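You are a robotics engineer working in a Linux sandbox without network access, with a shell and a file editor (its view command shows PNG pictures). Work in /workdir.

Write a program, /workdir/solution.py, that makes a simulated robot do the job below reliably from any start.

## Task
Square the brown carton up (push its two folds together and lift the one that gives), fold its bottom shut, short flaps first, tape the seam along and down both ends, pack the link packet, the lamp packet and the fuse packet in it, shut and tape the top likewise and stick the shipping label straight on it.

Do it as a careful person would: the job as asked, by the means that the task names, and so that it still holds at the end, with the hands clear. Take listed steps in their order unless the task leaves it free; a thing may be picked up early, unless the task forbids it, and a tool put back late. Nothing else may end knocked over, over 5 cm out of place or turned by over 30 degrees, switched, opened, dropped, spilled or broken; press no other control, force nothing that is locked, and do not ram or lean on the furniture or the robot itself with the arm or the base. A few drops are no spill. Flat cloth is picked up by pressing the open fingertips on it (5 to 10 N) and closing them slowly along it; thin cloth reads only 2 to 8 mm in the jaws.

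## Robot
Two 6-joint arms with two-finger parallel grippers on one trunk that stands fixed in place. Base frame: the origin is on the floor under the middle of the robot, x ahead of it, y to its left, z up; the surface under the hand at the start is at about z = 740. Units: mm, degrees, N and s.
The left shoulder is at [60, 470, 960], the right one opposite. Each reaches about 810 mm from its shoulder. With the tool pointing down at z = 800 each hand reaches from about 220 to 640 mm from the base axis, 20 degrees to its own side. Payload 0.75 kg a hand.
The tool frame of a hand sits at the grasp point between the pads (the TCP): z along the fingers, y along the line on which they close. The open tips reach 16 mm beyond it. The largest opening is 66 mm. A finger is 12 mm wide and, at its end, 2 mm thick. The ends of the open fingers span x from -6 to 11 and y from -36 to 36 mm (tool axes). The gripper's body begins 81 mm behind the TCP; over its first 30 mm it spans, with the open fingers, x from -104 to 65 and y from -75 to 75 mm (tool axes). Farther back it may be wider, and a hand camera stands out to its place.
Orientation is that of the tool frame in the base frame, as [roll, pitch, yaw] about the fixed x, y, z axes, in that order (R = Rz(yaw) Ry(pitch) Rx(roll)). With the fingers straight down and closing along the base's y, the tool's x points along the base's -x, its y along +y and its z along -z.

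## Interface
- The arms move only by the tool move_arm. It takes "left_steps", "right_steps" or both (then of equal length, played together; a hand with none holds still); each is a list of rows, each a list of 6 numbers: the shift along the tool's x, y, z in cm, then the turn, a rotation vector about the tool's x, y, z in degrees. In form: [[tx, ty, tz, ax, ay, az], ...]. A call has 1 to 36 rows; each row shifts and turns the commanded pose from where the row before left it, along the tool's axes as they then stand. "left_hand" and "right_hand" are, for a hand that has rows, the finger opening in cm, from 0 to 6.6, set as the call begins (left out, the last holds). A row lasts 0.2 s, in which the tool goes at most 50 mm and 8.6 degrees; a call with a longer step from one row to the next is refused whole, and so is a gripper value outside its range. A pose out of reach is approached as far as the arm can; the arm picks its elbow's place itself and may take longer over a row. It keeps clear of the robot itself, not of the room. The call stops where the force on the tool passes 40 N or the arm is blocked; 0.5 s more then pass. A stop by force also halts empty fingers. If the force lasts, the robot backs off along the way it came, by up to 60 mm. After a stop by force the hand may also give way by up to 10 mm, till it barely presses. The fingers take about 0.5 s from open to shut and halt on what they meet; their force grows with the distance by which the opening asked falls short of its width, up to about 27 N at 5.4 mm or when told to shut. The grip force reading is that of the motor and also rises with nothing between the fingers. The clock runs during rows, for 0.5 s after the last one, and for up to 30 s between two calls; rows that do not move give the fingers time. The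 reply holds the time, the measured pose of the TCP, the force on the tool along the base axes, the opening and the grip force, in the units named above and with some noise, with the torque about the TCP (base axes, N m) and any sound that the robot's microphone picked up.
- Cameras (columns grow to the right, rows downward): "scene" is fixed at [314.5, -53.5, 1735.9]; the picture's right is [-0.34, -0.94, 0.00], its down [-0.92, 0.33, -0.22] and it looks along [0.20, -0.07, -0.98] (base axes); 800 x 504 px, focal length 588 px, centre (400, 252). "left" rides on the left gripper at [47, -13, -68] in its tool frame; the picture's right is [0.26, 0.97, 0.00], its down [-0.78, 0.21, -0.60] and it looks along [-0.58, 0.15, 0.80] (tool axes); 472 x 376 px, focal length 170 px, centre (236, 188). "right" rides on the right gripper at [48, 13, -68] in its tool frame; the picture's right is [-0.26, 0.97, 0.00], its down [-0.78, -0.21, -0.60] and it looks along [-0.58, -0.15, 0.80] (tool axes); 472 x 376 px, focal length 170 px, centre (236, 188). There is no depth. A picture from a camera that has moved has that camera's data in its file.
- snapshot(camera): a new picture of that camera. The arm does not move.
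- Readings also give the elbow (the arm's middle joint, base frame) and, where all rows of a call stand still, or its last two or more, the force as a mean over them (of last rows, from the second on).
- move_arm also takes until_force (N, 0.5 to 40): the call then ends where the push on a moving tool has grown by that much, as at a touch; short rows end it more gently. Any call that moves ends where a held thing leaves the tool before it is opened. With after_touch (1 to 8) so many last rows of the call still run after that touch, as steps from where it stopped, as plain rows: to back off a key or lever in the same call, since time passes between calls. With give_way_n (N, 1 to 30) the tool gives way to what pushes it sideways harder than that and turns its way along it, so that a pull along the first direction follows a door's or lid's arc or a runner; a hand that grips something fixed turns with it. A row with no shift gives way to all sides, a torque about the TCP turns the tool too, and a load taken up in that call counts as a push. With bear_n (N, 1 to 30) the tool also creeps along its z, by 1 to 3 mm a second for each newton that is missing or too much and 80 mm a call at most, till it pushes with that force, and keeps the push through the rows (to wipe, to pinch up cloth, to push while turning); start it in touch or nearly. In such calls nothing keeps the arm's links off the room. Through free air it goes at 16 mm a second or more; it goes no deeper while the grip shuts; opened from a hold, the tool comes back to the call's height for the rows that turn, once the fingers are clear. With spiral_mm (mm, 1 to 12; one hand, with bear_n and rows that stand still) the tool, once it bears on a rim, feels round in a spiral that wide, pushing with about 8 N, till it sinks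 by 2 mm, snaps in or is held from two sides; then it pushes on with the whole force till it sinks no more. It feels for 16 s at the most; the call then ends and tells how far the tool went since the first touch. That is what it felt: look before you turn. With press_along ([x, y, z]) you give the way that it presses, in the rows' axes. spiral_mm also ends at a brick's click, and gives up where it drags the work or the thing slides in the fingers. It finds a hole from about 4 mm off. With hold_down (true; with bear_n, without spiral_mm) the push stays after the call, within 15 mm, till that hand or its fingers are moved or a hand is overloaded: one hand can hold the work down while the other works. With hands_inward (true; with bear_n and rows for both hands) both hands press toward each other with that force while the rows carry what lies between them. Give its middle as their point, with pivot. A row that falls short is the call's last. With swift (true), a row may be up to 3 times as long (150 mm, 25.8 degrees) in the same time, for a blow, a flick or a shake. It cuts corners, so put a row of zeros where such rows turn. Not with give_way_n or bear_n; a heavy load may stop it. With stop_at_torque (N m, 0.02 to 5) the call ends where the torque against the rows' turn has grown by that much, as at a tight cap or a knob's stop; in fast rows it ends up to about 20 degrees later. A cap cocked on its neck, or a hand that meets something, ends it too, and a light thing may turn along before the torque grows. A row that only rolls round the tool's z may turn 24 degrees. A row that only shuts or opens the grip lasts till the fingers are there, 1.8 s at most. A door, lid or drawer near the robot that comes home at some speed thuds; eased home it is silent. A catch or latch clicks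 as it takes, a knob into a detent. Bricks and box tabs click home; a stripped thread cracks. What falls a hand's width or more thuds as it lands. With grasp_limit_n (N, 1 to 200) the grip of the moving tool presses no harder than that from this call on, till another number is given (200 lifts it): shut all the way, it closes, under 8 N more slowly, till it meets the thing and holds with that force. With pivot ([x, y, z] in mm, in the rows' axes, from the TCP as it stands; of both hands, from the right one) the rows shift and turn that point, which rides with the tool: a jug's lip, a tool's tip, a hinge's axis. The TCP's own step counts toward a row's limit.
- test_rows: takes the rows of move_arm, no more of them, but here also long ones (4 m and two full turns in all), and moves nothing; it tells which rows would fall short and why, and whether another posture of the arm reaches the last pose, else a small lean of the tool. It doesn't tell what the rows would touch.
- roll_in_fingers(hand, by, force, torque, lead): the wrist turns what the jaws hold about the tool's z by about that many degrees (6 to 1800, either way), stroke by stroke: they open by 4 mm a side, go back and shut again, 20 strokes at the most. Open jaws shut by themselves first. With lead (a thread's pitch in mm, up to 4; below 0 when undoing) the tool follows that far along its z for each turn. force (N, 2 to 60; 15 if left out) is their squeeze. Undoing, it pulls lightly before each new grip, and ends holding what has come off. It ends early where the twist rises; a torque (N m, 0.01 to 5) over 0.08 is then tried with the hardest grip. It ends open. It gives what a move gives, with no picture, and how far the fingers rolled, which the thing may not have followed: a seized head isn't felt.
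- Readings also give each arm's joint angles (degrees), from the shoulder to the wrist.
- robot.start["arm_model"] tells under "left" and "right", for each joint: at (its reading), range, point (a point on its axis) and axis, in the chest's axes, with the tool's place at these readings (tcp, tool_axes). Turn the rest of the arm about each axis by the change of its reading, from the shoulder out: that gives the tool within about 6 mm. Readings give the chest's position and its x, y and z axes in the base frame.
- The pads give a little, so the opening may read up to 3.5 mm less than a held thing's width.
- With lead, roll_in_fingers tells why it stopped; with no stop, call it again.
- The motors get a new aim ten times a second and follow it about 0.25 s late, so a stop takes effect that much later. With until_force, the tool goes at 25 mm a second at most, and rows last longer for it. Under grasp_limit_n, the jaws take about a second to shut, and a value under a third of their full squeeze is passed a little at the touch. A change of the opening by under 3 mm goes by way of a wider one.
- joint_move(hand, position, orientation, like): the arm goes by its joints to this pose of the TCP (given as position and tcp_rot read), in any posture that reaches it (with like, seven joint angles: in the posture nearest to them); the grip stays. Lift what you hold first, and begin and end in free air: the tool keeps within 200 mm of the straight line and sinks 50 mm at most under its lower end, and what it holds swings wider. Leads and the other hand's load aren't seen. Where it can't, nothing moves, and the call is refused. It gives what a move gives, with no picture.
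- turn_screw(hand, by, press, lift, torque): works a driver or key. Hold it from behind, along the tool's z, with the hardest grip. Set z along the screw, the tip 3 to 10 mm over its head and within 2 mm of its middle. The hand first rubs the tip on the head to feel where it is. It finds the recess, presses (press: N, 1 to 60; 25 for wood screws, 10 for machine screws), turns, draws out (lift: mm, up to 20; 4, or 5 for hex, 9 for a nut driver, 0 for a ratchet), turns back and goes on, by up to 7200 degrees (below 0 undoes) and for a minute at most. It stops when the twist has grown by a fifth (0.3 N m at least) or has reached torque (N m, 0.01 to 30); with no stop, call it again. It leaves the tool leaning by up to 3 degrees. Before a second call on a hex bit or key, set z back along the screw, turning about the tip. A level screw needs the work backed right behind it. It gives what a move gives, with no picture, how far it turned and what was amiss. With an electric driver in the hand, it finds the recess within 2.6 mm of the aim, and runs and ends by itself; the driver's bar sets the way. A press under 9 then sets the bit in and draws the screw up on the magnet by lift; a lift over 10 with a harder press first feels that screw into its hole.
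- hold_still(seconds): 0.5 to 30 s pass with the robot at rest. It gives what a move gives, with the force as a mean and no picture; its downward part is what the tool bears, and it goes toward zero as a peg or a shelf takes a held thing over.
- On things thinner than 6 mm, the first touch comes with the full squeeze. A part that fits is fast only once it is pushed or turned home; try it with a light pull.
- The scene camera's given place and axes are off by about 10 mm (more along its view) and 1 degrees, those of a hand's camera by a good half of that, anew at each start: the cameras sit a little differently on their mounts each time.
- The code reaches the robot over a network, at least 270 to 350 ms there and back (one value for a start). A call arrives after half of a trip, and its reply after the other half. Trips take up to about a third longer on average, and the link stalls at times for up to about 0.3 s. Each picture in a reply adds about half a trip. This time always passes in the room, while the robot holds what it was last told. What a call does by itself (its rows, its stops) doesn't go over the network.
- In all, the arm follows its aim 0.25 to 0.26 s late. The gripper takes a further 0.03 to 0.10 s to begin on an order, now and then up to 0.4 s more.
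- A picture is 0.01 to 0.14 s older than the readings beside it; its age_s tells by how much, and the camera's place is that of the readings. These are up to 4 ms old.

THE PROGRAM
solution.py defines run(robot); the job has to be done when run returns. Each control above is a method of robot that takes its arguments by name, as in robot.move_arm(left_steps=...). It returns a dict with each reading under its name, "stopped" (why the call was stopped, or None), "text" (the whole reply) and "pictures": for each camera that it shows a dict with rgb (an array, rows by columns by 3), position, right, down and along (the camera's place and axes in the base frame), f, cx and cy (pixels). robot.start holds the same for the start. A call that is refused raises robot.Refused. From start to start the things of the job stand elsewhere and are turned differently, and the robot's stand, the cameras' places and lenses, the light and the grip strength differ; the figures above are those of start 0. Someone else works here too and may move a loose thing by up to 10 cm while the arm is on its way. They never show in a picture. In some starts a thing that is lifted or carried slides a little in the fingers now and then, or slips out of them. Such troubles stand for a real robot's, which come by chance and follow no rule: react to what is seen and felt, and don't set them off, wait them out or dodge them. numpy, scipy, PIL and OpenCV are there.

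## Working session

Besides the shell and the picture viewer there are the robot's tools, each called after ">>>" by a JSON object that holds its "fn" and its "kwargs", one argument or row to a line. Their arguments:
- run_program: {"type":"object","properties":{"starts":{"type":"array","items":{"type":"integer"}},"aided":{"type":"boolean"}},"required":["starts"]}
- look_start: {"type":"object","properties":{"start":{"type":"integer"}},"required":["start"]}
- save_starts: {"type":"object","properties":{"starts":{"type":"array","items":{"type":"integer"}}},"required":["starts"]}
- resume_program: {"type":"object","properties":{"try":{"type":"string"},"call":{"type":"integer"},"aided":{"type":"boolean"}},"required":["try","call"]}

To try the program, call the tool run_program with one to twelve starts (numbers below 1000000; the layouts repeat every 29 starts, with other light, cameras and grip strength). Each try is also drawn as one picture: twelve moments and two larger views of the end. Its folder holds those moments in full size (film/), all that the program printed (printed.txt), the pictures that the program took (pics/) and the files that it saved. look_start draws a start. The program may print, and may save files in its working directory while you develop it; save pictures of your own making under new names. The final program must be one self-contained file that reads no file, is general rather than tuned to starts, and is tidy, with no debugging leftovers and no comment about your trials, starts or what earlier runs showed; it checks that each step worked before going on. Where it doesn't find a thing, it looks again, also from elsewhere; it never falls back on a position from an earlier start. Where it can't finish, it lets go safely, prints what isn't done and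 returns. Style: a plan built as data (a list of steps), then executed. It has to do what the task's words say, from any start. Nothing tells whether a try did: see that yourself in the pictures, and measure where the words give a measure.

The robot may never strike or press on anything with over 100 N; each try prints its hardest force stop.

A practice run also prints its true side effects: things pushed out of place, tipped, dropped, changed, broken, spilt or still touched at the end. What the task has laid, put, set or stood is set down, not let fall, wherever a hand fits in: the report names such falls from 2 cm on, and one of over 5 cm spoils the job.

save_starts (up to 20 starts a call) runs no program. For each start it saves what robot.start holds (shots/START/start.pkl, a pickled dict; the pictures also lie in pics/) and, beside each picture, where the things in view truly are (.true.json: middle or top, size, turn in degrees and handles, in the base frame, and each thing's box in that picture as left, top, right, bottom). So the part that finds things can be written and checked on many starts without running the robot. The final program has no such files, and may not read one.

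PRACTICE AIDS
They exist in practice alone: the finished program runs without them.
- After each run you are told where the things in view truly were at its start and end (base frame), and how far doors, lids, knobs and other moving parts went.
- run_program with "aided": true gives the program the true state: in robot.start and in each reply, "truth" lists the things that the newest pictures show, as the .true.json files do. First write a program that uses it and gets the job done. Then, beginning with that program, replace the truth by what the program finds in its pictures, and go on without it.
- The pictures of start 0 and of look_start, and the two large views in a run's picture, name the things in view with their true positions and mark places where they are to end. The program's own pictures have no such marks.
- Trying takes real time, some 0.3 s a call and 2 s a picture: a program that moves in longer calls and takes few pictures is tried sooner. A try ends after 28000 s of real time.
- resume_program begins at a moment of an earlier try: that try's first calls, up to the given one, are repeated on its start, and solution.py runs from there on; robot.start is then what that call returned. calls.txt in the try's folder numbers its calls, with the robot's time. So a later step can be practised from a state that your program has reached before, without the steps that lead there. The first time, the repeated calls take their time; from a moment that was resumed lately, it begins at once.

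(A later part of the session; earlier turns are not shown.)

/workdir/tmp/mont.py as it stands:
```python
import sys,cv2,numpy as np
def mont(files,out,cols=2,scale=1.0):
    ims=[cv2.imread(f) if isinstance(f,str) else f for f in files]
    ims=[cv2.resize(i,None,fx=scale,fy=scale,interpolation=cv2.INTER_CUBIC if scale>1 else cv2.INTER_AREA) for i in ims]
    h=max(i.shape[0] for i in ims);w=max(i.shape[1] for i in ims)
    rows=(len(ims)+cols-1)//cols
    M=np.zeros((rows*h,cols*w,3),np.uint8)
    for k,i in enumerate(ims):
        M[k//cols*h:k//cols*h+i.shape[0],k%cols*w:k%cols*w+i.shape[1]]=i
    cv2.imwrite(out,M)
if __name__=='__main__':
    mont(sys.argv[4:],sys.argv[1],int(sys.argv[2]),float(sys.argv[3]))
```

```bash
cd /workdir; cat dev/lib.py dev/exp.py dev/dry.py
```

```text
import os,glob,pickle,time,sys,json
os.environ.setdefault('OMP_NUM_THREADS','1')
for _f in sorted(glob.glob('/workdir/src/*.py')): exec(compile(open(_f).read(),_f,'exec'))
np.set_printoptions(precision=1, suppress=True, linewidth=200)
sys.path.append('/workdir/tmp')
from mont import mont
def draw(view,parts=(),s=1.0,col=(0,255,0),im=None):
    if im is None: im=cv2.resize(cv2.cvtColor(np.uint8(view.rgb),cv2.COLOR_RGB2BGR),None,fx=s,fy=s,interpolation=cv2.INTER_CUBIC)
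    if len(parts):
        for p in view.outline(parts,4)[2]: cv2.circle(im,tuple(np.int32((p+.5)*s*16-8)),12,col,-1,cv2.LINE_AA,4)
    return im
class Proxy:
    def __init__(s,robot,n=0): s._r=robot; s.n=n; s.start=robot.start; s.last=robot.start; s.Refused=robot.Refused; s.truth={}; s.note(robot.start)
    def note(s,r):
        if 'truth' in r: s.truth={t['name'].replace('brown carton ',''):t for t in r['truth']}
        for l in r.get('text','').split('\n'):
            if l and not l.startswith(('left_','right_','time_s','chest','taken')) and 'joints allow' not in l: print(f'  [{s.n}]',l[:200])
    def __getattr__(s,k):
        def f(**kw):
            s.n+=1; r=getattr(s._r,k)(**kw); s.note(r)
            if 'time_s' in r: s.last=r
            return r
        return f
def sig(r): return np.r_[r['time_s'],r['left_joint angles'],r['right_joint angles']]
def check(b,name,wait=True):
    if wait: b.wait(0.5)
    p=b.robot; d={k:v for k,v in b.__dict__.items() if k!='robot'}
    pickle.dump((sig(p.last),p.n,d),open(f'ck_{name}.pkl','wb')); print(f'CK {name} call {p.n} t {p.last["time_s"]}')
def begin(robot,cls=None):
    sys.stdout=open('log.txt','w',buffering=1)
    cls=cls or globals().get('Job',Bench); p=Proxy(robot)
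    if robot.start['time_s']>0:
        best=None
        for f in sorted(glob.glob('/workdir/runs/*/ck_*.pkl'),key=os.path.getmtime)[::-1][:600]:
            try: s,n,d=pickle.load(open(f,'rb'))
            except Exception: continue
            e=abs(s-sig(robot.start)).sum()
            if best is None or e<best[0]: best=(e,f,n,d)
            if e<.01: break
        b=cls.__new__(cls); b.__dict__.update(best[3]); b.robot=p; p.n=best[2]; b.resumed=best[1].split('ck_')[-1][:-4]; print('resumed',best[1][13:],round(best[0],1))
        return b
    b=cls(p); b.resumed=None; return b
def cached_survey(b):
    f='/workdir/ck/cal_%s.pkl'%'_'.join(str(x) for x in b.robot.start['pictures']['scene']['position'])
    if os.path.exists(f):
        A,b.scene,b.places,b.balance=pickle.load(open(f,'rb'))
        for h in HANDS: a=b.arms[h]; a.base,a.offset,a.mount,a.given_mount=A[h]; b.jump(h,PARK[h])
    else:
        b.survey(); pickle.dump(({h:(a.base,a.offset,a.mount,a.given_mount) for h,a in b.arms.items()},b.scene,b.places,b.balance),open(f,'wb'))
def tr(b):
    T=b.robot.truth; o=''
    for n,t in T.items():
        if 'now' in t: o+=f" {''.join(w[0] for w in n.split()[:2])}={t['now']:.0f}"
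        elif n in('brown carton','red tape gun'): o+=f" {n.split()[-1]}={np.array(t['centre'],int)} y{t['yaw']:.0f} t{t['tilt']}"
    return o
def st(b,h):
    a=b.arms[h]; return f"{h[0]}: tip {at(a.now,TIP)} err {at(a.now,TIP)-at(a.aimed,TIP)} dq {a.q-a.goal} F {a.force} w {a.opening}"
FILM=[]
def shot(b,name='scene',centre=(430,-170,800),size=520,parts=(),tag='',px=380):
    v=b.look(name); im=draw(v,parts)
    if name=='scene':
        c=v.project(np.array(centre,float)); r=size/2*v.f/np.linalg.norm(v.camera[:3,3]-centre); s=px/(2*r)
        im=cv2.warpAffine(im,np.array([[s,0,px/2-s*c[0]],[0,s,px*.4-s*c[1]]]),(px,int(px*.8)),flags=cv2.INTER_CUBIC)
    else: im=cv2.resize(im[::-1,::-1],(px,int(px*.8)),interpolation=cv2.INTER_AREA)
    im=np.uint8(255*(im/255.)**.75); cv2.putText(im,f'{b.robot.n} {tag}',(3,14),0,.45,(0,255,255),1)
    FILM.append(im); mont(FILM,'m.png',4); return v
START=int(os.getcwd().split('start')[-1].split('_')[0]) if 'start' in os.getcwd() else -1
def tg(b):
    t=b.robot.truth.get('red tape gun')
    if not t: return 'no gun'
    I=inv(b.right.now); c=at(I,t['centre']); h=at(I,t['handles'][0]) if 'handles' in t else c*0; d=c-h
    return f"gun tilt {t['tilt']} in tool: c {c} h {h} swing {np.degrees(np.arctan2(d[0],d[2])):.1f} pry {np.degrees(np.arctan2(d[1],np.hypot(d[0],d[2]))):.1f} low {t['foot_top_z'][0]}"
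def true_roller(b):
    """roller frame in the tool: z=u, y=v, x=-w"""
    t=b.robot.truth['red tape gun']; I=inv(b.right.now); c=at(I,t['centre']); d=c-at(I,t['handles'][0])
    R=spin(Y*np.degrees(np.arctan2(d[0],d[2]))); return pose(c+R@[0,-51,143],R)
def s2(b,h,P=None):
    a=b.arms[h]; P=TIP if P is None else P[:3,3]; return f"{h[0]} {at(a.now,P).round()} e{(at(a.now,P)-at(a.aimed,P)).round()} F{a.force.round()}".replace('.','')
DRY=False
_take=Body.take
def _logged(b,r):
    o=_take(b,r)
    with open('joints.txt','a') as f:
        for h,a in b.arms.items():
            J=a.jacobian(a.q); tau=-(np.degrees(J[:3].T@a.force)/1000+J[3:].T@np.array(r[h+'_moment']))
            f.write(' '.join(f'{v:.3f}' for v in np.r_[h=='right',a.q,a.refine(a.told,a.refine(a.told,a.goal))-a.q,tau,a.sag(a.q)])+'\n')
    return o
Body.take=_logged
from lib import *
def shift_packet(b,name,to):
    x,y,yaw=b.places[name]; h=PACKETS[name][2]
    def P(x,y,yaw,z): return tips_at([x,y,TABLE+z],tilted(0,0,yaw))
    yaw=wrap(yaw+90+50,180)-50
    b.jump('left',P(x,y,yaw,90)); b.move(left=P(x,y,yaw,h-20)); b.grip(left=0,limit=12,rows=5)
    b.move(left=[P(x,y,yaw,h+30),P(*to,h+30),P(*to,h-19)],turn=40); b.grip(left=66); b.move(left=P(*to,90))
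    b.places[name]=np.array([to[0],to[1],to[2]-90])
def clear6(b):
    shift_packet(b,'fuse',(300,230,-90)); shift_packet(b,'link',(490,220,-90))
"""python dev/dry.py START [ck.pkl]: run solution.py on an ideal kinematic robot"""
import sys,os,runpy,pickle
sys.path.insert(0,'/workdir/dev')
import lib
from lib import *
start=int(sys.argv[1]); ck=os.path.abspath(sys.argv[2]) if len(sys.argv)>2 else None
s0=pickle.load(open(f'/workdir/shots/{start%29}/start.pkl','rb'))
class Fake:
    Refused=RuntimeError; start=s0; n=0; last={'time_s':0,'right_finger_force':0,'left_finger_force':0}; truth={}
    def __getattr__(s,k):
        def f(**kw):
            s.n+=1
            if k=='snapshot': return s0
            s.last['time_s']+=.9+.2*max([len(v) for n,v in kw.items() if n.endswith('_steps')]+[0])+(k=='joint_move')*1.2
            for h in HANDS:
                if h+'_hand' in kw: s.b.arms[h].opening=kw[h+'_hand']*10
            return {}
        return f
def take(b,r):
    for a in b.arms.values(): a.q=a.goal.copy()
def look(b,name):
    v=View(name,s0['pictures'][name]); return v
def begin(robot,cls=None):
    cls=cls or getattr(lib,'Job',Bench); b=cls(robot); b.resumed=None; robot.b=b
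    if ck: b.__dict__.update(pickle.load(open(ck,'rb'))[2]); b.resumed=ck.split('ck_')[-1][:-4]
    for f in glob.glob(f'/workdir/shots/{start%29}/pics/*.true.json'):
        robot.truth.update({t['name'].replace('brown carton ',''):t for t in json.load(open(f))['things']})
    robot.truth.setdefault('red tape gun',{'centre':[464,-506,769],'yaw':10,'tilt':0})
    return b
def survey(b):
    T=b.robot.truth; b.scene=np.eye(4)
    b.places={k:np.r_[T[n]['centre'][:2],T[n]['yaw']] for k,n in (('carton','brown carton'),('link','link packet'),('lamp','lamp packet'),('fuse','fuse packet')) if n in T}; b.places['table']=np.array([280,290,0.])
    for h in HANDS: b.jump(h,PARK[h])
Body.take=take; Bench.look=look; lib.begin=begin; lib.cached_survey=survey; lib.START=start; lib.DRY=True
lib.shot=lambda b,name='scene',*a,**k:look(b,name); lib.tg=lib.tr=lambda b:''; lib.check=lambda *a,**k:None
lib.true_roller=lambda b:pose([-42,-33,237],spin(Y*-10.4))
os.makedirs('/workdir/tmp/dry',exist_ok=True); os.chdir('/workdir/tmp/dry'); open('m.png','w')
if os.path.exists('/workdir/dev/clash.py'): exec(open('/workdir/dev/clash.py').read())
r=Fake(); g=runpy.run_path('/workdir/solution.py',{'print':lambda *a,**k:None}); g['run'](r); print('dry ok',r.n,'calls',round(r.last['time_s']),'s')
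```

```bash
cd /workdir; cat src/c_vision.py src/d_things.py
```

```text
# ---------------------------------------------------------------- seeing

# Colours as (log red/green, log blue/green), less those of the blue table.
COLOURS = {"table": (0.0, 0.0), "grey": (0.2, -0.21), "card": (0.4, -0.52), "tape": (0.6, -0.85),
           "fuse": (0.71, -0.77), "lamp": (0.39, -1.52), "link": (0.65, 0.23), "red": (1.16, -0.29)}
SPREAD = {"table": 0.15, "grey": 0.12, "card": 0.18, "tape": 0.2,
          "fuse": 0.22, "lamp": 0.55, "link": 0.3, "red": 0.4}


def camera_pose(picture):
    return pose(picture["position"], aim(picture["along"], x=np.array(picture["right"])))


def sample(image, pixels):
    pixels = np.clip(np.nan_to_num(pixels, nan=-9), -9, 9999).astype(np.float32)
    return cv2.remap(image, pixels[..., 0], pixels[..., 1], cv2.INTER_LINEAR, borderMode=cv2.BORDER_CONSTANT)


class View:
    """A picture, its camera, and what colour each pixel has."""

    def __init__(self, name, picture, balance=None):
        self.name = name
        self.rgb = picture["rgb"].astype(np.float32)
        self.f, self.centre = picture["f"], np.array([picture["cx"], picture["cy"]]) - 0.5
        self.size = np.array(self.rgb.shape[1::-1])
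        self.given = self.camera = camera_pose(picture)
        self.q, self.blockers, self.maps = None, [], {}
        log = np.log(cv2.GaussianBlur(self.rgb, (0, 0), 0.7) + 4)
        tone = np.dstack([log[..., 0] - log[..., 1], log[..., 2] - log[..., 1], log.max(2)])
        self.balance = np.array([-0.16, 0.15, 4.65]) if balance is None else balance
        for spread in (0.16, 0.08, 0.05):
            blue = (np.linalg.norm(tone[..., :2] - self.balance[:2], axis=2) < spread) & (tone[..., 2] > 3.9)
            if blue.sum() > 3000:
                self.balance = np.median(tone[blue], 0)
        self.tone = (tone - self.balance).astype(np.float32)

    def shows(self, kinds):
        """For each pixel, from 0 to 1, how much it looks like any of the kinds named."""
        if kinds not in self.maps:
            light = self.tone[..., 2]
            if " " in kinds:
                value = np.max([self.shows(kind) for kind in kinds.split()], 0)
            elif kinds == "white":
                value = self.shows("grey") * np.clip((light - 0.1) / 0.15, 0, 1)
            elif kinds == "dark":
                value = np.clip((-light - 0.35) / 0.2, 0, 1) * (1 - self.shows("table card tape link"))
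            else:
                off = np.linalg.norm(self.tone[..., :2] - np.float32(COLOURS[kinds]), axis=2)
                value = np.clip(2.5 - 2 * off / SPREAD[kinds], 0, 1) * np.clip((light + 1.7) / 0.3, 0, 1)
            self.maps[kinds] = value.astype(np.float32)
        return self.maps[kinds]

    def project(self, points, camera=None):
        p = at(inv(self.camera if camera is None else camera), points)
        return p[..., :2] / np.maximum(p[..., 2:], 1e-3) * self.f + self.centre

    def rays(self, pixels):
        flat = np.column_stack([(pixels - self.centre) / self.f, np.ones(len(pixels))])
        return unit(flat) @ self.camera[:3, :3].T

    def holds(self, pixels, margin=3):
        return ((pixels > margin) & (pixels < self.size - 1 - margin)).all(-1)

    def outline(self, parts, spacing=5.0):
        """Points on the outline of the parts: part index, place on it, pixel and outward normal."""
        eye, rows = self.camera[:3, 3], [np.zeros((0, 13))]
        for i, (solid, T) in enumerate(parts):
            for a, b in solid.outline(at(inv(T), eye)):
                n = max(1, int(np.linalg.norm(b - a) / spacing))
                local = a + (b - a) * ((np.arange(n) + 0.5) / n)[:, None]
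                inner = local + 0.01 * (solid.points.mean(0) - local)
                rows.append(np.column_stack([np.full(n, i), local, at(T, local),
                                             at(T, local + unit(b - a)), at(T, inner)]))
        rows = np.vstack(rows)
        rows = rows[self.holds(self.project(rows[:, 4:7]))]
        pixel, onward, inner = (self.project(rows[:, k:k + 3]) for k in (4, 7, 10))
        normal = unit(onward - pixel)[:, ::-1] * (1, -1)
        normal *= -np.sign(((inner - pixel) * normal).sum(1))[:, None]
        clear = np.ones(len(rows), bool)
        for out in (0.3, 3.0):
            clear &= cast(parts, eye, self.rays(pixel + out * normal))[1] < 0
        if self.blockers:
            away = np.linalg.norm(rows[:, 4:7] - eye, axis=1)
            for out in (-4.0, 4.0):
                clear &= cast(self.blockers, eye, self.rays(pixel + out * normal))[0] > away
        return rows[clear, 0].astype(int), rows[clear, 1:4], pixel[clear], normal[clear]

    def marks(self, parts, inside, outside, reach, spacing=5.0):
        """Where the outline is really seen, within reach pixels: like outline, with the share found."""
        index, local, pixel, normal = self.outline(parts, spacing)
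        if not len(index):
            return index, local, pixel, normal, 0
        along = np.arange(-reach - 4, reach + 4.1, 0.5)
        line = pixel[:, None] + along[None, :, None] * normal[:, None]
        own = sample(self.shows(inside), line)
        other = sample(self.shows(outside) if outside else 1 - self.shows(inside), line)
        k = np.arange(8, len(along) - 8)
        step = np.mean([other[:, k + j] - other[:, k - j] for j in range(1, 7)], 0)
        score = np.minimum(step, np.max([own[:, k - j] for j in range(3, 9)], 0)) - 0.15 * abs(along[k]) / reach
        shift, found = along[k[score.argmax(1)]], score.max(1) > 0.45
        for _ in range(2):
            strip = sample(self.rgb, pixel[:, None] + (shift[:, None] + np.arange(-2.5, 2.6, 0.5))[..., None] * normal[:, None])
            if inside != "white":
                strip = strip - strip.mean(2, keepdims=True)
            change = strip[:, -1:] - strip[:, :1]
            share = ((strip - strip[:, :1]) * change).sum(2) / ((change ** 2).sum(2) + 1e-3)
            shift = shift + np.clip(2.75 - 0.5 * share.sum(1), -1, 1)
        seen = pixel + shift[:, None] * normal
        found &= self.holds(seen)
        return index[found], local[found], seen[found], normal[found], len(found)


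def misses(view, poses, marks, camera=None):
    """Pixels by which the marked outline points miss where they were seen."""
    index, local, seen, normal, _ = marks
    T = np.asarray(poses)[index]
    points = np.einsum("nij,nj->ni", T[:, :3, :3], local) + T[:, :3, 3]
    return ((view.project(points, camera) - seen) * normal).sum(1)


def robust(residual, x, scale, rounds=4):
    """Gauss-Newton steps on pixel misses that heed outliers little; x is in units of its spread."""
    for _ in range(rounds):
        miss = residual(x)
        J = np.column_stack([(residual(x + 1e-3 * e) - miss) * 1e3 for e in np.eye(len(x))])
        weight = 0.15 / scale ** 2 / (1 + (miss / scale) ** 2)
        x = x - np.linalg.solve(J.T @ (J * weight[:, None]) + np.eye(len(x)), J.T @ (weight * miss) + x)
    return x


def fit(views, build, guess, spread, inside, outside="table", reaches=(14, 8, 4, 3)):
    """Fit a model's numbers to its outline; gives them and the share of the outline that agrees."""
    guess, spread = np.asarray(guess, float), np.asarray(spread, float)
    x = np.zeros(len(guess))
    for reach in reaches:
        marks = [view.marks(build(guess + x * spread), inside, outside, reach) for view in views]

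        def residual(x, marks=marks):
            poses = [T for _, T in build(guess + x * spread)]
            return np.concatenate([misses(view, poses, m) for view, m in zip(views, marks)])
        x = robust(residual, x, reach / 4, 3)
    return guess + x * spread, (abs(residual(x)) < 1.5).sum() / max(20, sum(m[-1] for m in marks))


def search(views, kinds, height, shape, yaws, area=((200, 800), (-750, 400)), against="table"):
    """The place and turn on the table at which a flat shape, given as polygons, fits a colour best."""
    cell = 4.0
    xs, ys = np.arange(*area[0], cell), np.arange(*area[1], cell)
    grid = np.stack(np.broadcast_arrays(xs[None, :], ys[:, None], TABLE + height), -1)
    votes = np.array([sample(v.shows(kinds) - v.shows(against), v.project(grid)) for v in views])
    evidence = (votes.sum(0) / np.maximum(abs(votes).sum(0), 1)).astype(np.float32)
    half = int(max(np.linalg.norm(p, axis=1).max() for p in shape) / cell) + 5
    best = (-np.inf, None)
    for yaw in yaws:
        stamp = np.zeros((2 * half + 1, 2 * half + 1), np.float32)
        for polygon in shape:
            cv2.fillPoly(stamp, [np.int32((polygon @ spin(Z * yaw)[:2, :2].T / cell + half) * 16)], 1, shift=4)
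        rim = cv2.dilate(stamp, np.ones((7, 7))) - stamp
        score = cv2.filter2D(evidence, -1, 0.6 * stamp / stamp.sum() - 0.4 * rim / rim.sum(),
                             borderType=cv2.BORDER_CONSTANT)
        row, column = np.unravel_index(score.argmax(), score.shape)
        if score[row, column] > best[0]:
            best = (score[row, column], np.array([xs[column], ys[row], yaw]))
    return best[1], best[0]


def oblong(xs, ys):
    return np.array([(xs[0], ys[0]), (xs[1], ys[0]), (xs[1], ys[1]), (xs[0], ys[1])], float)


# ---------------------------------------------------------------- the things

LONG, WIDE, CARD, FLAP = 200.0, 140.0, 3.5, 71.5     # the carton's inner size, board and flaps
WALLS = (("front", LONG, 48.0), ("right", WIDE, 44.0), ("back", LONG, 48.0), ("left", WIDE, 44.0))
WALL_SOLIDS = [block((0, length), (-half, half), (-CARD, 0)) for _, length, half in WALLS]
FLAP_SOLIDS = {end: [block((3, length - 3), (0, end * FLAP), (-CARD, 0)) for _, length, _ in WALLS]
               for end in (-1, 1)}
FLAT_SKEW = 2.2
FLAT_SHAPE = [oblong((-100, 240), (-119, 119))]
PACKETS = {"link": (50.0, 110.0, 35.0), "lamp": (52.0, 85.0, 38.0), "fuse": (45.0, 85.0, 30.0)}
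PACKET_SOLIDS = {name: block((-w / 2, w / 2), (-l / 2, l / 2), (0, h)) for name, (w, l, h) in PACKETS.items()}
TABLE_SOLID = block((0, 1000), (-1000, 0), (-0.01, 0))


def carton_parts(T, skew=FLAT_SKEW, bottom=(0, 0, 0, 0), top=(0, 0, 0, 0)):
    """Walls, bottom flaps and top flaps. T lies on the front wall's outer face, y toward the top."""
    hinge, walls = T @ pose((-LONG / 2, 0, CARD)), []
    for (_, length, _), bend in zip(WALLS, (skew, 180 - skew) * 2):
        walls.append(hinge)
        hinge = hinge @ pose(X * length, spin(-Y * bend))
    parts = list(zip(WALL_SOLIDS, walls))
    for end, angles in ((-1, bottom), (1, top)):
        parts += [(solid, wall @ pose(Y * end * half, spin(X * end * angle)))
                  for solid, wall, (_, _, half), angle in zip(FLAP_SOLIDS[end], walls, WALLS, angles)]
    return parts


# A carton's state: where its middle is, its yaw, its roll about its length, its skew, its flaps.
PLACE, ROLL, SKEW, FLAPS = slice(0, 3), 3, 4, {-1: slice(5, 9), 1: slice(9, 13)}


def carton_model(state):
    """The pose of the middle of a carton that rests on the table, and its parts."""
    skew = np.radians(state[SKEW])
    middle = on_table(*state[PLACE]) @ pose(R=spin(X * state[ROLL]))
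    corner = pose((-WIDE / 2 * np.cos(skew), 0, -CARD - WIDE / 2 * np.sin(skew)))
    parts = carton_parts(middle @ corner, state[SKEW], state[FLAPS[-1]], state[FLAPS[1]])
    lift = pose(Z * (TABLE - min(at(T, solid.points)[:, 2].min() for solid, T in parts)))
    return lift @ middle, [(solid, lift @ T) for solid, T in parts]


FLAT_PARTS = carton_parts(np.eye(4))


def flat_parts(place):
    T = on_table(*place)
    return [(solid, T @ part) for solid, part in FLAT_PARTS]


def find_flat(views):
    return search(views, "card", 10, FLAT_SHAPE, np.arange(-175, 5, 5))


def find_packet(views, name, area=((200, 760), (-330, 420))):
    width, length, height = PACKETS[name]
    shape = [oblong((-width / 2, width / 2), (-length / 2, length / 2))]
    return search(views, name, height, shape, np.arange(-90, 90, 7.5), area, "table card")
```

```bash
cd /workdir; cat src/e_calibrate.py src/f_bench.py; cat tmp/mont.py; cat runs/015_start35/log.txt | cut -c1-220
```

```text
# ---------------------------------------------------------------- calibration

ARM_SPREAD = np.array([1.2, 0.5, 0.5, 3, 2, 3, 4, 4, 2, 0.3, 0.3, 0.7, 0.7, 1.0, 0.3, 0.3, 0.3])
SCENE_SPREAD = np.array([8, 8, 20, 0.8, 0.8, 0.8])
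FINGERS_SEEN = np.array([0, 15, 80.0])      # about where a hand camera sees its own fingers


def mount_from_fingers(arm, views):
    """Where a hand's camera sits, from the outline of its own open fingers."""
    light = np.mean([np.minimum(view.rgb.max(2), 140) for view in views], 0).astype(np.float32)
    view = View(arm.name, {"rgb": views[0].rgb, "f": views[0].f, "cx": views[0].centre[0] + 0.5,
                           "cy": views[0].centre[1] + 0.5, "position": arm.given_mount[:3, 3],
                           "along": arm.given_mount[:3, 2], "right": arm.given_mount[:3, 0]})
    _, points, _, normal = view.outline([(finger(arm.opening, side), np.eye(4)) for side in (1, -1)], 1.5)
    points, normal = points[points[:, 2] > -19], normal[points[:, 2] > -19]
    shift = np.zeros(3)
    for step, count, width in ((1.5, 12, 4.0), (0.5, 5, 2.0), (0.15, 5, 1.0)):
        span = step * np.arange(-count, count + 1)
        shifts = shift + np.array(list(itertools.product(span, span, 2 * span)))
        seen = at(inv(arm.given_mount), points)[None] - shifts[:, None]
        pixels = seen[..., :2] / seen[..., 2:] * view.f + view.centre
        contrast = sample(light, pixels + width * normal) - sample(light, pixels - width * normal)
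        shift = shifts[(contrast * view.holds(pixels, 5)).sum(1).argmax()]
    return arm.given_mount @ pose(shift)


def calibrate(body, views):
    """Fit the joint offsets and camera places to the carton, the packets and the table's edges.

    Gives the scene camera's pose, the places found and, for each view, the share that agrees.
    """
    mounts = {name: mount_from_fingers(arm, [v for v in views if v.name == name])
              for name, arm in body.arms.items()}
    things = {"carton": (flat_parts, find_flat(views)[0], "card", "table", 8)}
    for name, solid in PACKET_SOLIDS.items():
        place, score = find_packet(views, name)
        if score > 0.2:
            things[name] = (lambda p, solid=solid: [(solid, on_table(*p))], place, name, "table", 8)
    corner = search(views, "table", 0, [oblong((0, 400), (-800, 0))], np.arange(-12, 13, 2),
                    ((100, 700), (-560, 560)), "grey")[0]
    things["table"] = (lambda p: [(TABLE_SOLID, on_table(*p))], corner, "table", "grey", 25)

    def unpack(x):
        for k, (name, arm) in enumerate(body.arms.items()):
            v = x[17 * k:17 * k + 17] * ARM_SPREAD
            arm.offset = v[:6]
            arm.base = pose(v[6:9]) @ about(arm.shoulder, (v[9], v[10], 0))
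            arm.mount = mounts[name] @ pose(v[11:14]) @ about(FINGERS_SEEN, v[14:17])
        shift = x[34:40] * SCENE_SPREAD
        for view in views:
            arm = body.arms.get(view.name)
            view.camera = arm.place(view.q) @ arm.mount if arm else view.given @ pose(shift[:3], spin(shift[3:]))
        return {name: thing[1] + x[40 + 3 * k:43 + 3 * k] * (30, 30, 8)
                for k, (name, thing) in enumerate(things.items())}

    x = np.zeros(40 + 3 * len(things))
    for reach in (30, 24, 16, 10, 6, 4, 3):
        places = unpack(x)
        marks = {name: [view.marks(build(places[name]), inside, outside, reach, spacing) for view in views]
                 for name, (build, _, inside, outside, spacing) in things.items()}

        def residual(x, marks=marks):
            poses = {name: np.array([T for _, T in things[name][0](p)]) for name, p in unpack(x).items()}
            return np.concatenate([misses(view, poses[name], m)
                                   for name in things for view, m in zip(views, marks[name]) if len(m[0])])
        x = robust(residual, x, reach / 6, 3)
    places = unpack(x)
    poses = [T for _, T in flat_parts(places["carton"])]
    shares = [((abs(misses(view, poses, m)) < 1).sum() + 5) / (m[-1] + 5) for view, m in zip(views, marks["carton"])]
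    return places, np.array(shares)


# ---------------------------------------------------------------- the bench

def tilted(tilt, toward, yaw):
    """Tool axes: fingers down, turned by yaw, then leant so that they point toward a heading."""
    return spin(spin(Z * toward) @ -Y * tilt) @ spin(Z * yaw) @ DOWN


PARK = {"left": pose((330, 380, 1020), DOWN), "right": pose((330, -560, 1020), DOWN)}
SURVEY = {"left": ((430, 150, 920, 45, -135, -135), (440, 70, 940, 45, -60, -60), (400, -30, 900, 30, -60, -90),
                   (340, 210, 930, 45, -60, 135), (500, -30, 910, 45, -90, 90), (310, -100, 930, 30, -60, 45)),
          "right": ((460, -470, 970, 30, -105, 120), (330, -260, 920, 30, -15, 45), (420, -20, 920, 30, -30, 30),
                    (460, -370, 920, 30, 60, -105), (390, -40, 910, 15, 150, -45), (420, -200, 910, 30, 165, -90))}
HAND_SOLIDS = [block((-22, 30), (-75, 75), (-112, -81)), block((-30, 30), (-30, 30), (-225, -110)),
               block((-130, -62), (-32, 32), (-165, -105)), block((36, 66), (-26, 26), (-95, -62))]


def whole_finger(opening, side):
    corners = [(0, -1, 14), (10, -1, 14), (0, 1, 14), (10, 1, 14), (-22, 4, -55), (30, 4, -55),
               (-22, 24, -55), (30, 24, -55), (-20, 4, -81), (20, 4, -81), (-20, 22, -81), (20, 22, -81)]
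    return Solid([(x, side * (opening / 2 + y), z) for x, y, z in corners])


class Bench(Body):
    """The robot with its cameras, and what it knows of the table."""

    def __init__(self, robot):
        super().__init__(robot)
        self.balance, self.scene, self.places = {}, None, {}

    def look(self, name):
        view = View(name, self.robot.snapshot(camera=name)["pictures"][name], self.balance.get(name))
        self.balance[name] = view.balance
        if name in HANDS:
            arm = self.arms[name]
            arm.q = view.q = arm.refine(view.given @ inv(arm.given_mount), arm.q)
            view.camera = arm.now @ arm.mount
        elif self.scene is not None:
            view.camera = self.scene
        if self.scene is not None:
            for arm in self.arms.values():
                solids = [whole_finger(arm.opening, side) for side in (1, -1)]
                view.blockers += [(solid, arm.now) for solid in solids + HAND_SOLIDS * (arm.name != name)]
        return view

    def survey(self):
        """Look at the table from many places and calibrate arms and cameras on it."""
        for name in HANDS:
            self.jump(name, PARK[name])
        views = [self.look(name) for name in ("scene",) + HANDS]
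        for name in HANDS:
            for stand in SURVEY[name]:
                self.jump(name, pose(stand[:3], tilted(*stand[3:])))
                views.append(self.look(name))
            self.jump(name, PARK[name])
        self.places, shares = calibrate(self, views)
        self.scene = views[0].camera
        print(self.places, shares)


import sys,cv2,numpy as np
def mont(files,out,cols=2,scale=1.0):
    ims=[cv2.imread(f) if isinstance(f,str) else f for f in files]
    ims=[cv2.resize(i,None,fx=scale,fy=scale,interpolation=cv2.INTER_CUBIC if scale>1 else cv2.INTER_AREA) for i in ims]
    h=max(i.shape[0] for i in ims);w=max(i.shape[1] for i in ims)
    rows=(len(ims)+cols-1)//cols
    M=np.zeros((rows*h,cols*w,3),np.uint8)
    for k,i in enumerate(ims):
        M[k//cols*h:k//cols*h+i.shape[0],k%cols*w:k%cols*w+i.shape[1]]=i
    cv2.imwrite(out,M)
if __name__=='__main__':
    mont(sys.argv[4:],sys.argv[1],int(sys.argv[2]),float(sys.argv[3]))
[414.6 -82.6 -89.1] 0.992831541218638  gun=[ 464 -506  769] y10 t0 bb=0 bw=178
table [-12.1   0.6   1.9] [352.9  -0.8   2.7] 365.0 [-6.6  6.   6.3] [-4.8 -2.6 10.5] 2.0 [373.0, -83.0, 813.0]
level [-11.7   1.4   2. ] [347.8   0.5   5.3] 359.5 [0.5 0.1 1.5] [-0.8  1.  -4.6] 2.0 [373.0, -83.0, 813.0]
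touch [-4.9  5.3  1.9] [341.3   1.7   5.7] 346.3 [-4.7  6.7  5.3] [ 0.5 -0.9 -3.9] 2.0 [374.0, -79.0, 814.0]
6N [-2.9  5.   2. ] [342.2   2.5   5.6] 345.1 [0.8 6.5 4.5] [ 3.6 -7.  -1.6] 2.0 [374.0, -81.0, 814.0]
lift [0.1 1.5 3.8] [338.1   0.6  64.1] 343.3 [3.1 4.  1.1] [ 2.2 -6.4 -3.6] 2.1 [374.0, -69.0, 830.0]
CK s1 call 35 t 62.7
10 [0.  1.3 3.8] [337.1   0.9  65.5] 342.7 [-1.1 11.3  4.8] [ -1.  -10.9   0.7] 2.1 [374.0, -68.0, 830.0]
13 [0.1 1.3 3.9] [336.9   0.9  65.7] 342.4 [ 1.1 13.1  3.9] [ -2.2 -15.1   1.5] 2.1 [374.0, -68.0, 830.0]
16 [0.1 1.3 3.9] [336.7   0.9  65.9] 342.2 [-1.9 18.8  6. ] [ -1.4 -17.3   3.4] 2.1 [374.0, -68.0, 830.0]
19 [0.  1.  4.1] [336.5   0.3  66.2] 342.2 [-2.9 20.9  4.6] [ -4.9 -20.4   3.1] 2.1 [373.0, -68.0, 830.0]
22 [ 1.6 -0.1  4.7] [328.1  -1.6  67. ] 332.4 [-6.  25.   7.2] [ -1.1 -19.2   8. ] 28.4 [373.0, -84.0, 813.0]
40 [ 2.9 -0.7  6.8] [308.5   2.2  95.1] 318.1 [7.4 0.4 0.6] [  0.2 -10.1   2. ] 42.4 [373.0, -84.0, 813.0]
55 [ 1.  -0.1  7.1] [278.6   1.6 120.1] 299.7 [-1.4  6.   7.7] [ 1.8 -6.   1.7] 58.5 [373.0, -84.0, 813.0]
75 [1.  0.4 6.5] [232.8  -1.2 139.6] 267.3 [0.7 2.9 3.6] [-5.2 -5.2  0.3] 80.2 [372.0, -87.0, 813.0]
95 [-0.9  0.3  4.6] [186.2  -3.4 143. ] 232.7 [-1.1  3.1  5.7] [-6.2 -3.8  0.9] 99.0 [373.0, -87.0, 814.0]
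108 [-0.9 -0.1  4.6] [154.3  -2.1 136.5] 203.6 [2.7 0.3 1.2] [-4.5 -5.   1.5] 112.8 [373.0, -88.0, 816.0]
CK s2 call 57 t 88.0
118 [-0.6 -0.8  4.8] [132.   -0.8 127.7] 180.8 [2.  0.4 0.7] [-6.  -7.3  0.9] 123.1 [372.0, -89.0, 818.0]
settled [-0.4 -1.4  4.8] [133.4  -0.5 124.1] 179.3 [1.6 0.1 1. ] [-0.4 -1.2  3.4] 123.7 [373.0, -91.0, 816.0]
back [-0.9 -0.3  5. ] [224.4   1.3 141.4] 263.4 [ 0.9 -0.5 -0.3] [5.8 2.3 3.3] 85.4 [374.0, -91.0, 813.0]
free [-60.2   1.3  98.3] [301.7   1.8 180.4] 371.1 [ 1.6 -0.6 -4. ] [6.3 1.4 1.7] 76.2 [374.0, -91.0, 813.0]
CK s3 call 71 t 103.6
```

View /workdir/start0/pics/000_scene.png

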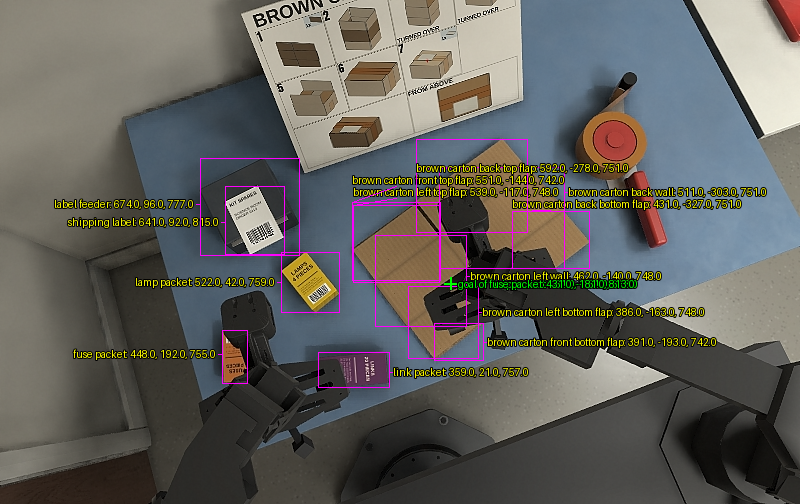

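```bash
cd /workdir; ls runs/002_start8/pics | head -40; ls runs/003_start8/pics | head -60; ls shots/6 shots/6/pics; python -c "
import json
d=json.load(open('/workdir/shots/6/pics/000_scene.true.json'))
for k,v in d.items():
    if k!='things': print(k,v)
for t in d['things']: print(t)
"
```

```text
000_left.json
000_left.png
000_right.json
000_right.png
000_scene.json
000_scene.png
031_scene.json
031_scene.png
033_right.json
033_right.png
000_left.json
000_left.png
000_right.json
000_right.png
000_scene.json
000_scene.png
003_scene.json
003_scene.png
005_right.json
005_right.png
007_right.json
007_right.png
010_right.json
010_right.png
012_right.json
012_right.png
015_right.json
015_right.png
017_right.json
017_right.png
022_left.json
022_left.png
025_left.json
025_left.png
027_left.json
027_left.png
029_left.json
029_left.png
031_right.json
031_right.png
033_left.json
033_left.png
035_left.json
035_left.png
037_scene.json
037_scene.png
shots/6:
pics
start.pkl

shots/6/pics:
000_left.json
000_left.png
000_left.true.json
000_right.json
000_right.png
000_right.true.json
000_scene.json
000_scene.png
000_scene.true.json
time_s 0.0
{'name': 'brown carton', 'centre': [420.0, -140.0, 742.0], 'size': [200.0, 96.0, 4.0], 'yaw': -90.0, 'tilt': 0, 'foot_top_z': [740.0, 743.0]}
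{'name': 'link packet', 'centre': [428.0, 64.0, 757.0], 'size': [50.0, 110.0, 35.0], 'yaw': -68.0, 'tilt': 0, 'foot_top_z': [740.0, 775.0]}
{'name': 'brown carton inside', 'top': [378.0, -140.0, 813.0], 'size': [188.0, 128.0], 'yaw': -90.0}
{'name': 'lamp packet', 'centre': [398.0, 224.0, 759.0], 'size': [52.0, 85.0, 38.0], 'yaw': -66.0, 'tilt': 0, 'foot_top_z': [740.0, 778.0], 'box': [284, 429, 340, 466]}
{'name': 'fuse packet', 'centre': [302.0, 61.0, 755.0], 'size': [45.0, 85.0, 30.0], 'yaw': -161.0, 'tilt': 0, 'foot_top_z': [740.0, 770.0], 'box': [394, 359, 421, 412]}
{'name': 'shipping label', 'centre': [573.0, 90.0, 815.0], 'size': [60.0, 100.0, 0.0], 'yaw': -90.0, 'tilt': 0, 'foot_top_z': [814.0, 816.0], 'box': [226, 299, 271, 342]}
{'name': 'brown carton left bottom flap', 'centre': [340.0, -110.0, 748.0], 'handles': [[313.0, -132.0, 749.0]], 'moves': 'turns', 'axis': [0.0, -1.0, 0.03], 'pivot': [376.0, -110.0, 748.0], 'now': 0.0, 'shut_open': [90.0, 0.0], 'box': [395, 259, 458, 335]}
{'name': 'brown carton front bottom flap', 'centre': [336.0, -140.0, 742.0], 'handles': [[309.0, -108.0, 742.0]], 'moves': 'turns', 'axis': [0.0, 1.0, 0.0], 'pivot': [372.0, -140.0, 742.0], 'now': 0.0, 'shut_open': [90.0, 0.0], 'box': [399, 252, 471, 336]}
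{'name': 'brown carton left wall', 'centre': [420.0, -110.0, 748.0], 'moves': 'turns', 'axis': [-1.0, 0.0, 0.0], 'pivot': [420.0, -180.0, 749.0], 'now': 2.0, 'shut_open': [90.0, 0.0], 'box': [352, 241, 426, 317]}
{'name': 'brown carton back bottom flap', 'centre': [336.0, -280.0, 751.0], 'handles': [[309.0, -312.0, 751.0]], 'moves': 'turns', 'axis': [0.0, -1.0, 0.0], 'pivot': [372.0, -280.0, 751.0], 'now': 0.0, 'shut_open': [90.0, 0.0], 'box': [428, 193, 492, 272]}
{'name': 'brown carton back wall', 'centre': [420.0, -280.0, 751.0], 'moves': 'turns', 'axis': [-1.0, 0.0, 0.0], 'pivot': [420.0, -380.0, 749.0], 'now': 178.0, 'shut_open': [90.0, 0.0], 'box': [383, 163, 463, 259]}
{'name': 'brown carton left top flap', 'centre': [500.0, -110.0, 748.0], 'handles': [[527.0, -110.0, 748.0]], 'moves': 'turns', 'axis': [0.0, 1.0, -0.03], 'pivot': [464.0, -110.0, 748.0], 'now': 0.0, 'shut_open': [90.0, 0.0], 'box': [321, 228, 385, 299]}
{'name': 'brown carton front top flap', 'centre': [504.0, -140.0, 742.0], 'handles': [[531.0, -140.0, 742.0]], 'moves': 'turns', 'axis': [0.0, -1.0, 0.0], 'pivot': [468.0, -140.0, 742.0], 'now': 0.0, 'shut_open': [90.0, 0.0], 'box': [320, 226, 384, 299]}
{'name': 'brown carton back top flap', 'centre': [504.0, -280.0, 751.0], 'handles': [[531.0, -280.0, 751.0]], 'moves': 'turns', 'axis': [0.0, 1.0, 0.0], 'pivot': [468.0, -280.0, 751.0], 'now': 0.0, 'shut_open': [90.0, 0.0], 'box': [353, 160, 424, 238]}
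{'name': 'label feeder', 'centre': [606.0, 90.0, 777.0], 'size': [120.0, 118.0, 75.0], 'yaw': -90.0, 'tilt': 0, 'foot_top_z': [740.0, 815.0], 'box': [198, 277, 292, 369]}
```

```bash
cd /workdir; python - <<'E'
import cv2,numpy as np,sys
sys.path.append('tmp')
from mont import mont
ims=[]
for s in range(0,12):
    ims.append(cv2.resize(cv2.imread(f'shots/{s}/pics/000_scene.png'),None,fx=.4,fy=.4,interpolation=cv2.INTER_AREA))
mont(ims,'tmp/a.png',4)
E
```

```text
(no output)
```

View /workdir/tmp/a.png

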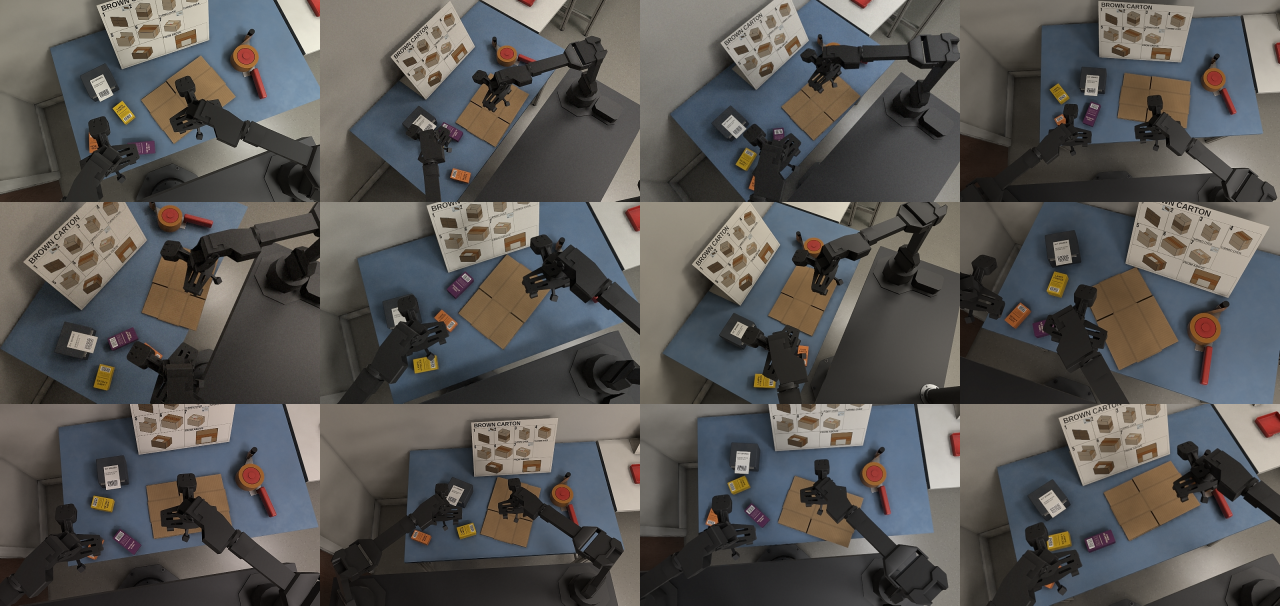

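```bash
cd /workdir; python - <<'E'
import cv2,numpy as np,sys,glob
sys.path.append('tmp')
from mont import mont
fs=sorted(glob.glob('runs/003_start8/pics/0*_right.png'))[1:]+sorted(glob.glob('runs/003_start8/pics/0*_left.png'))[1:]
ims=[]
for f in fs:
    im=cv2.resize(cv2.imread(f),None,fx=.5,fy=.5,interpolation=cv2.INTER_AREA); cv2.putText(im,f[-14:],(3,14),0,.45,(0,255,255),1); ims.append(im)
mont(ims,'tmp/a.png',5)
E
```

```text
(no output)
```

View /workdir/tmp/a.png

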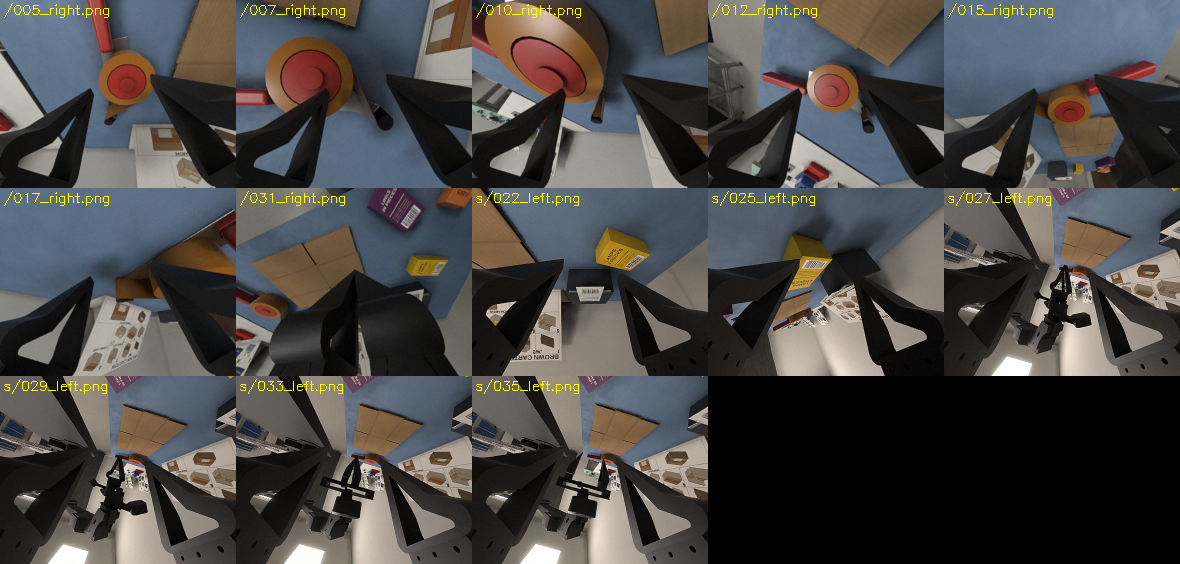

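```bash
cd /workdir; python - <<'E'
import cv2,numpy as np,sys,glob
sys.path.append('tmp')
from mont import mont
a=cv2.imread('shots/7/pics/000_scene.png')[0:230,410:780]
a=cv2.resize(a,None,fx=3,fy=3,interpolation=cv2.INTER_CUBIC)
cv2.imwrite('tmp/a.png',a)
ims=[cv2.resize(cv2.imread(f'runs/003_start8/pics/{n}_right.png')[y:y+190,x:x+190],None,fx=2,fy=2,interpolation=cv2.INTER_CUBIC) for n,x,y in (('007',150,100),('017',200,90),('005',160,90))]
ims=[np.uint8(255*(i/255.)**.6) for i in ims]
mont(ims,'tmp/b.png',3)
E
```

```text
(no output)
```

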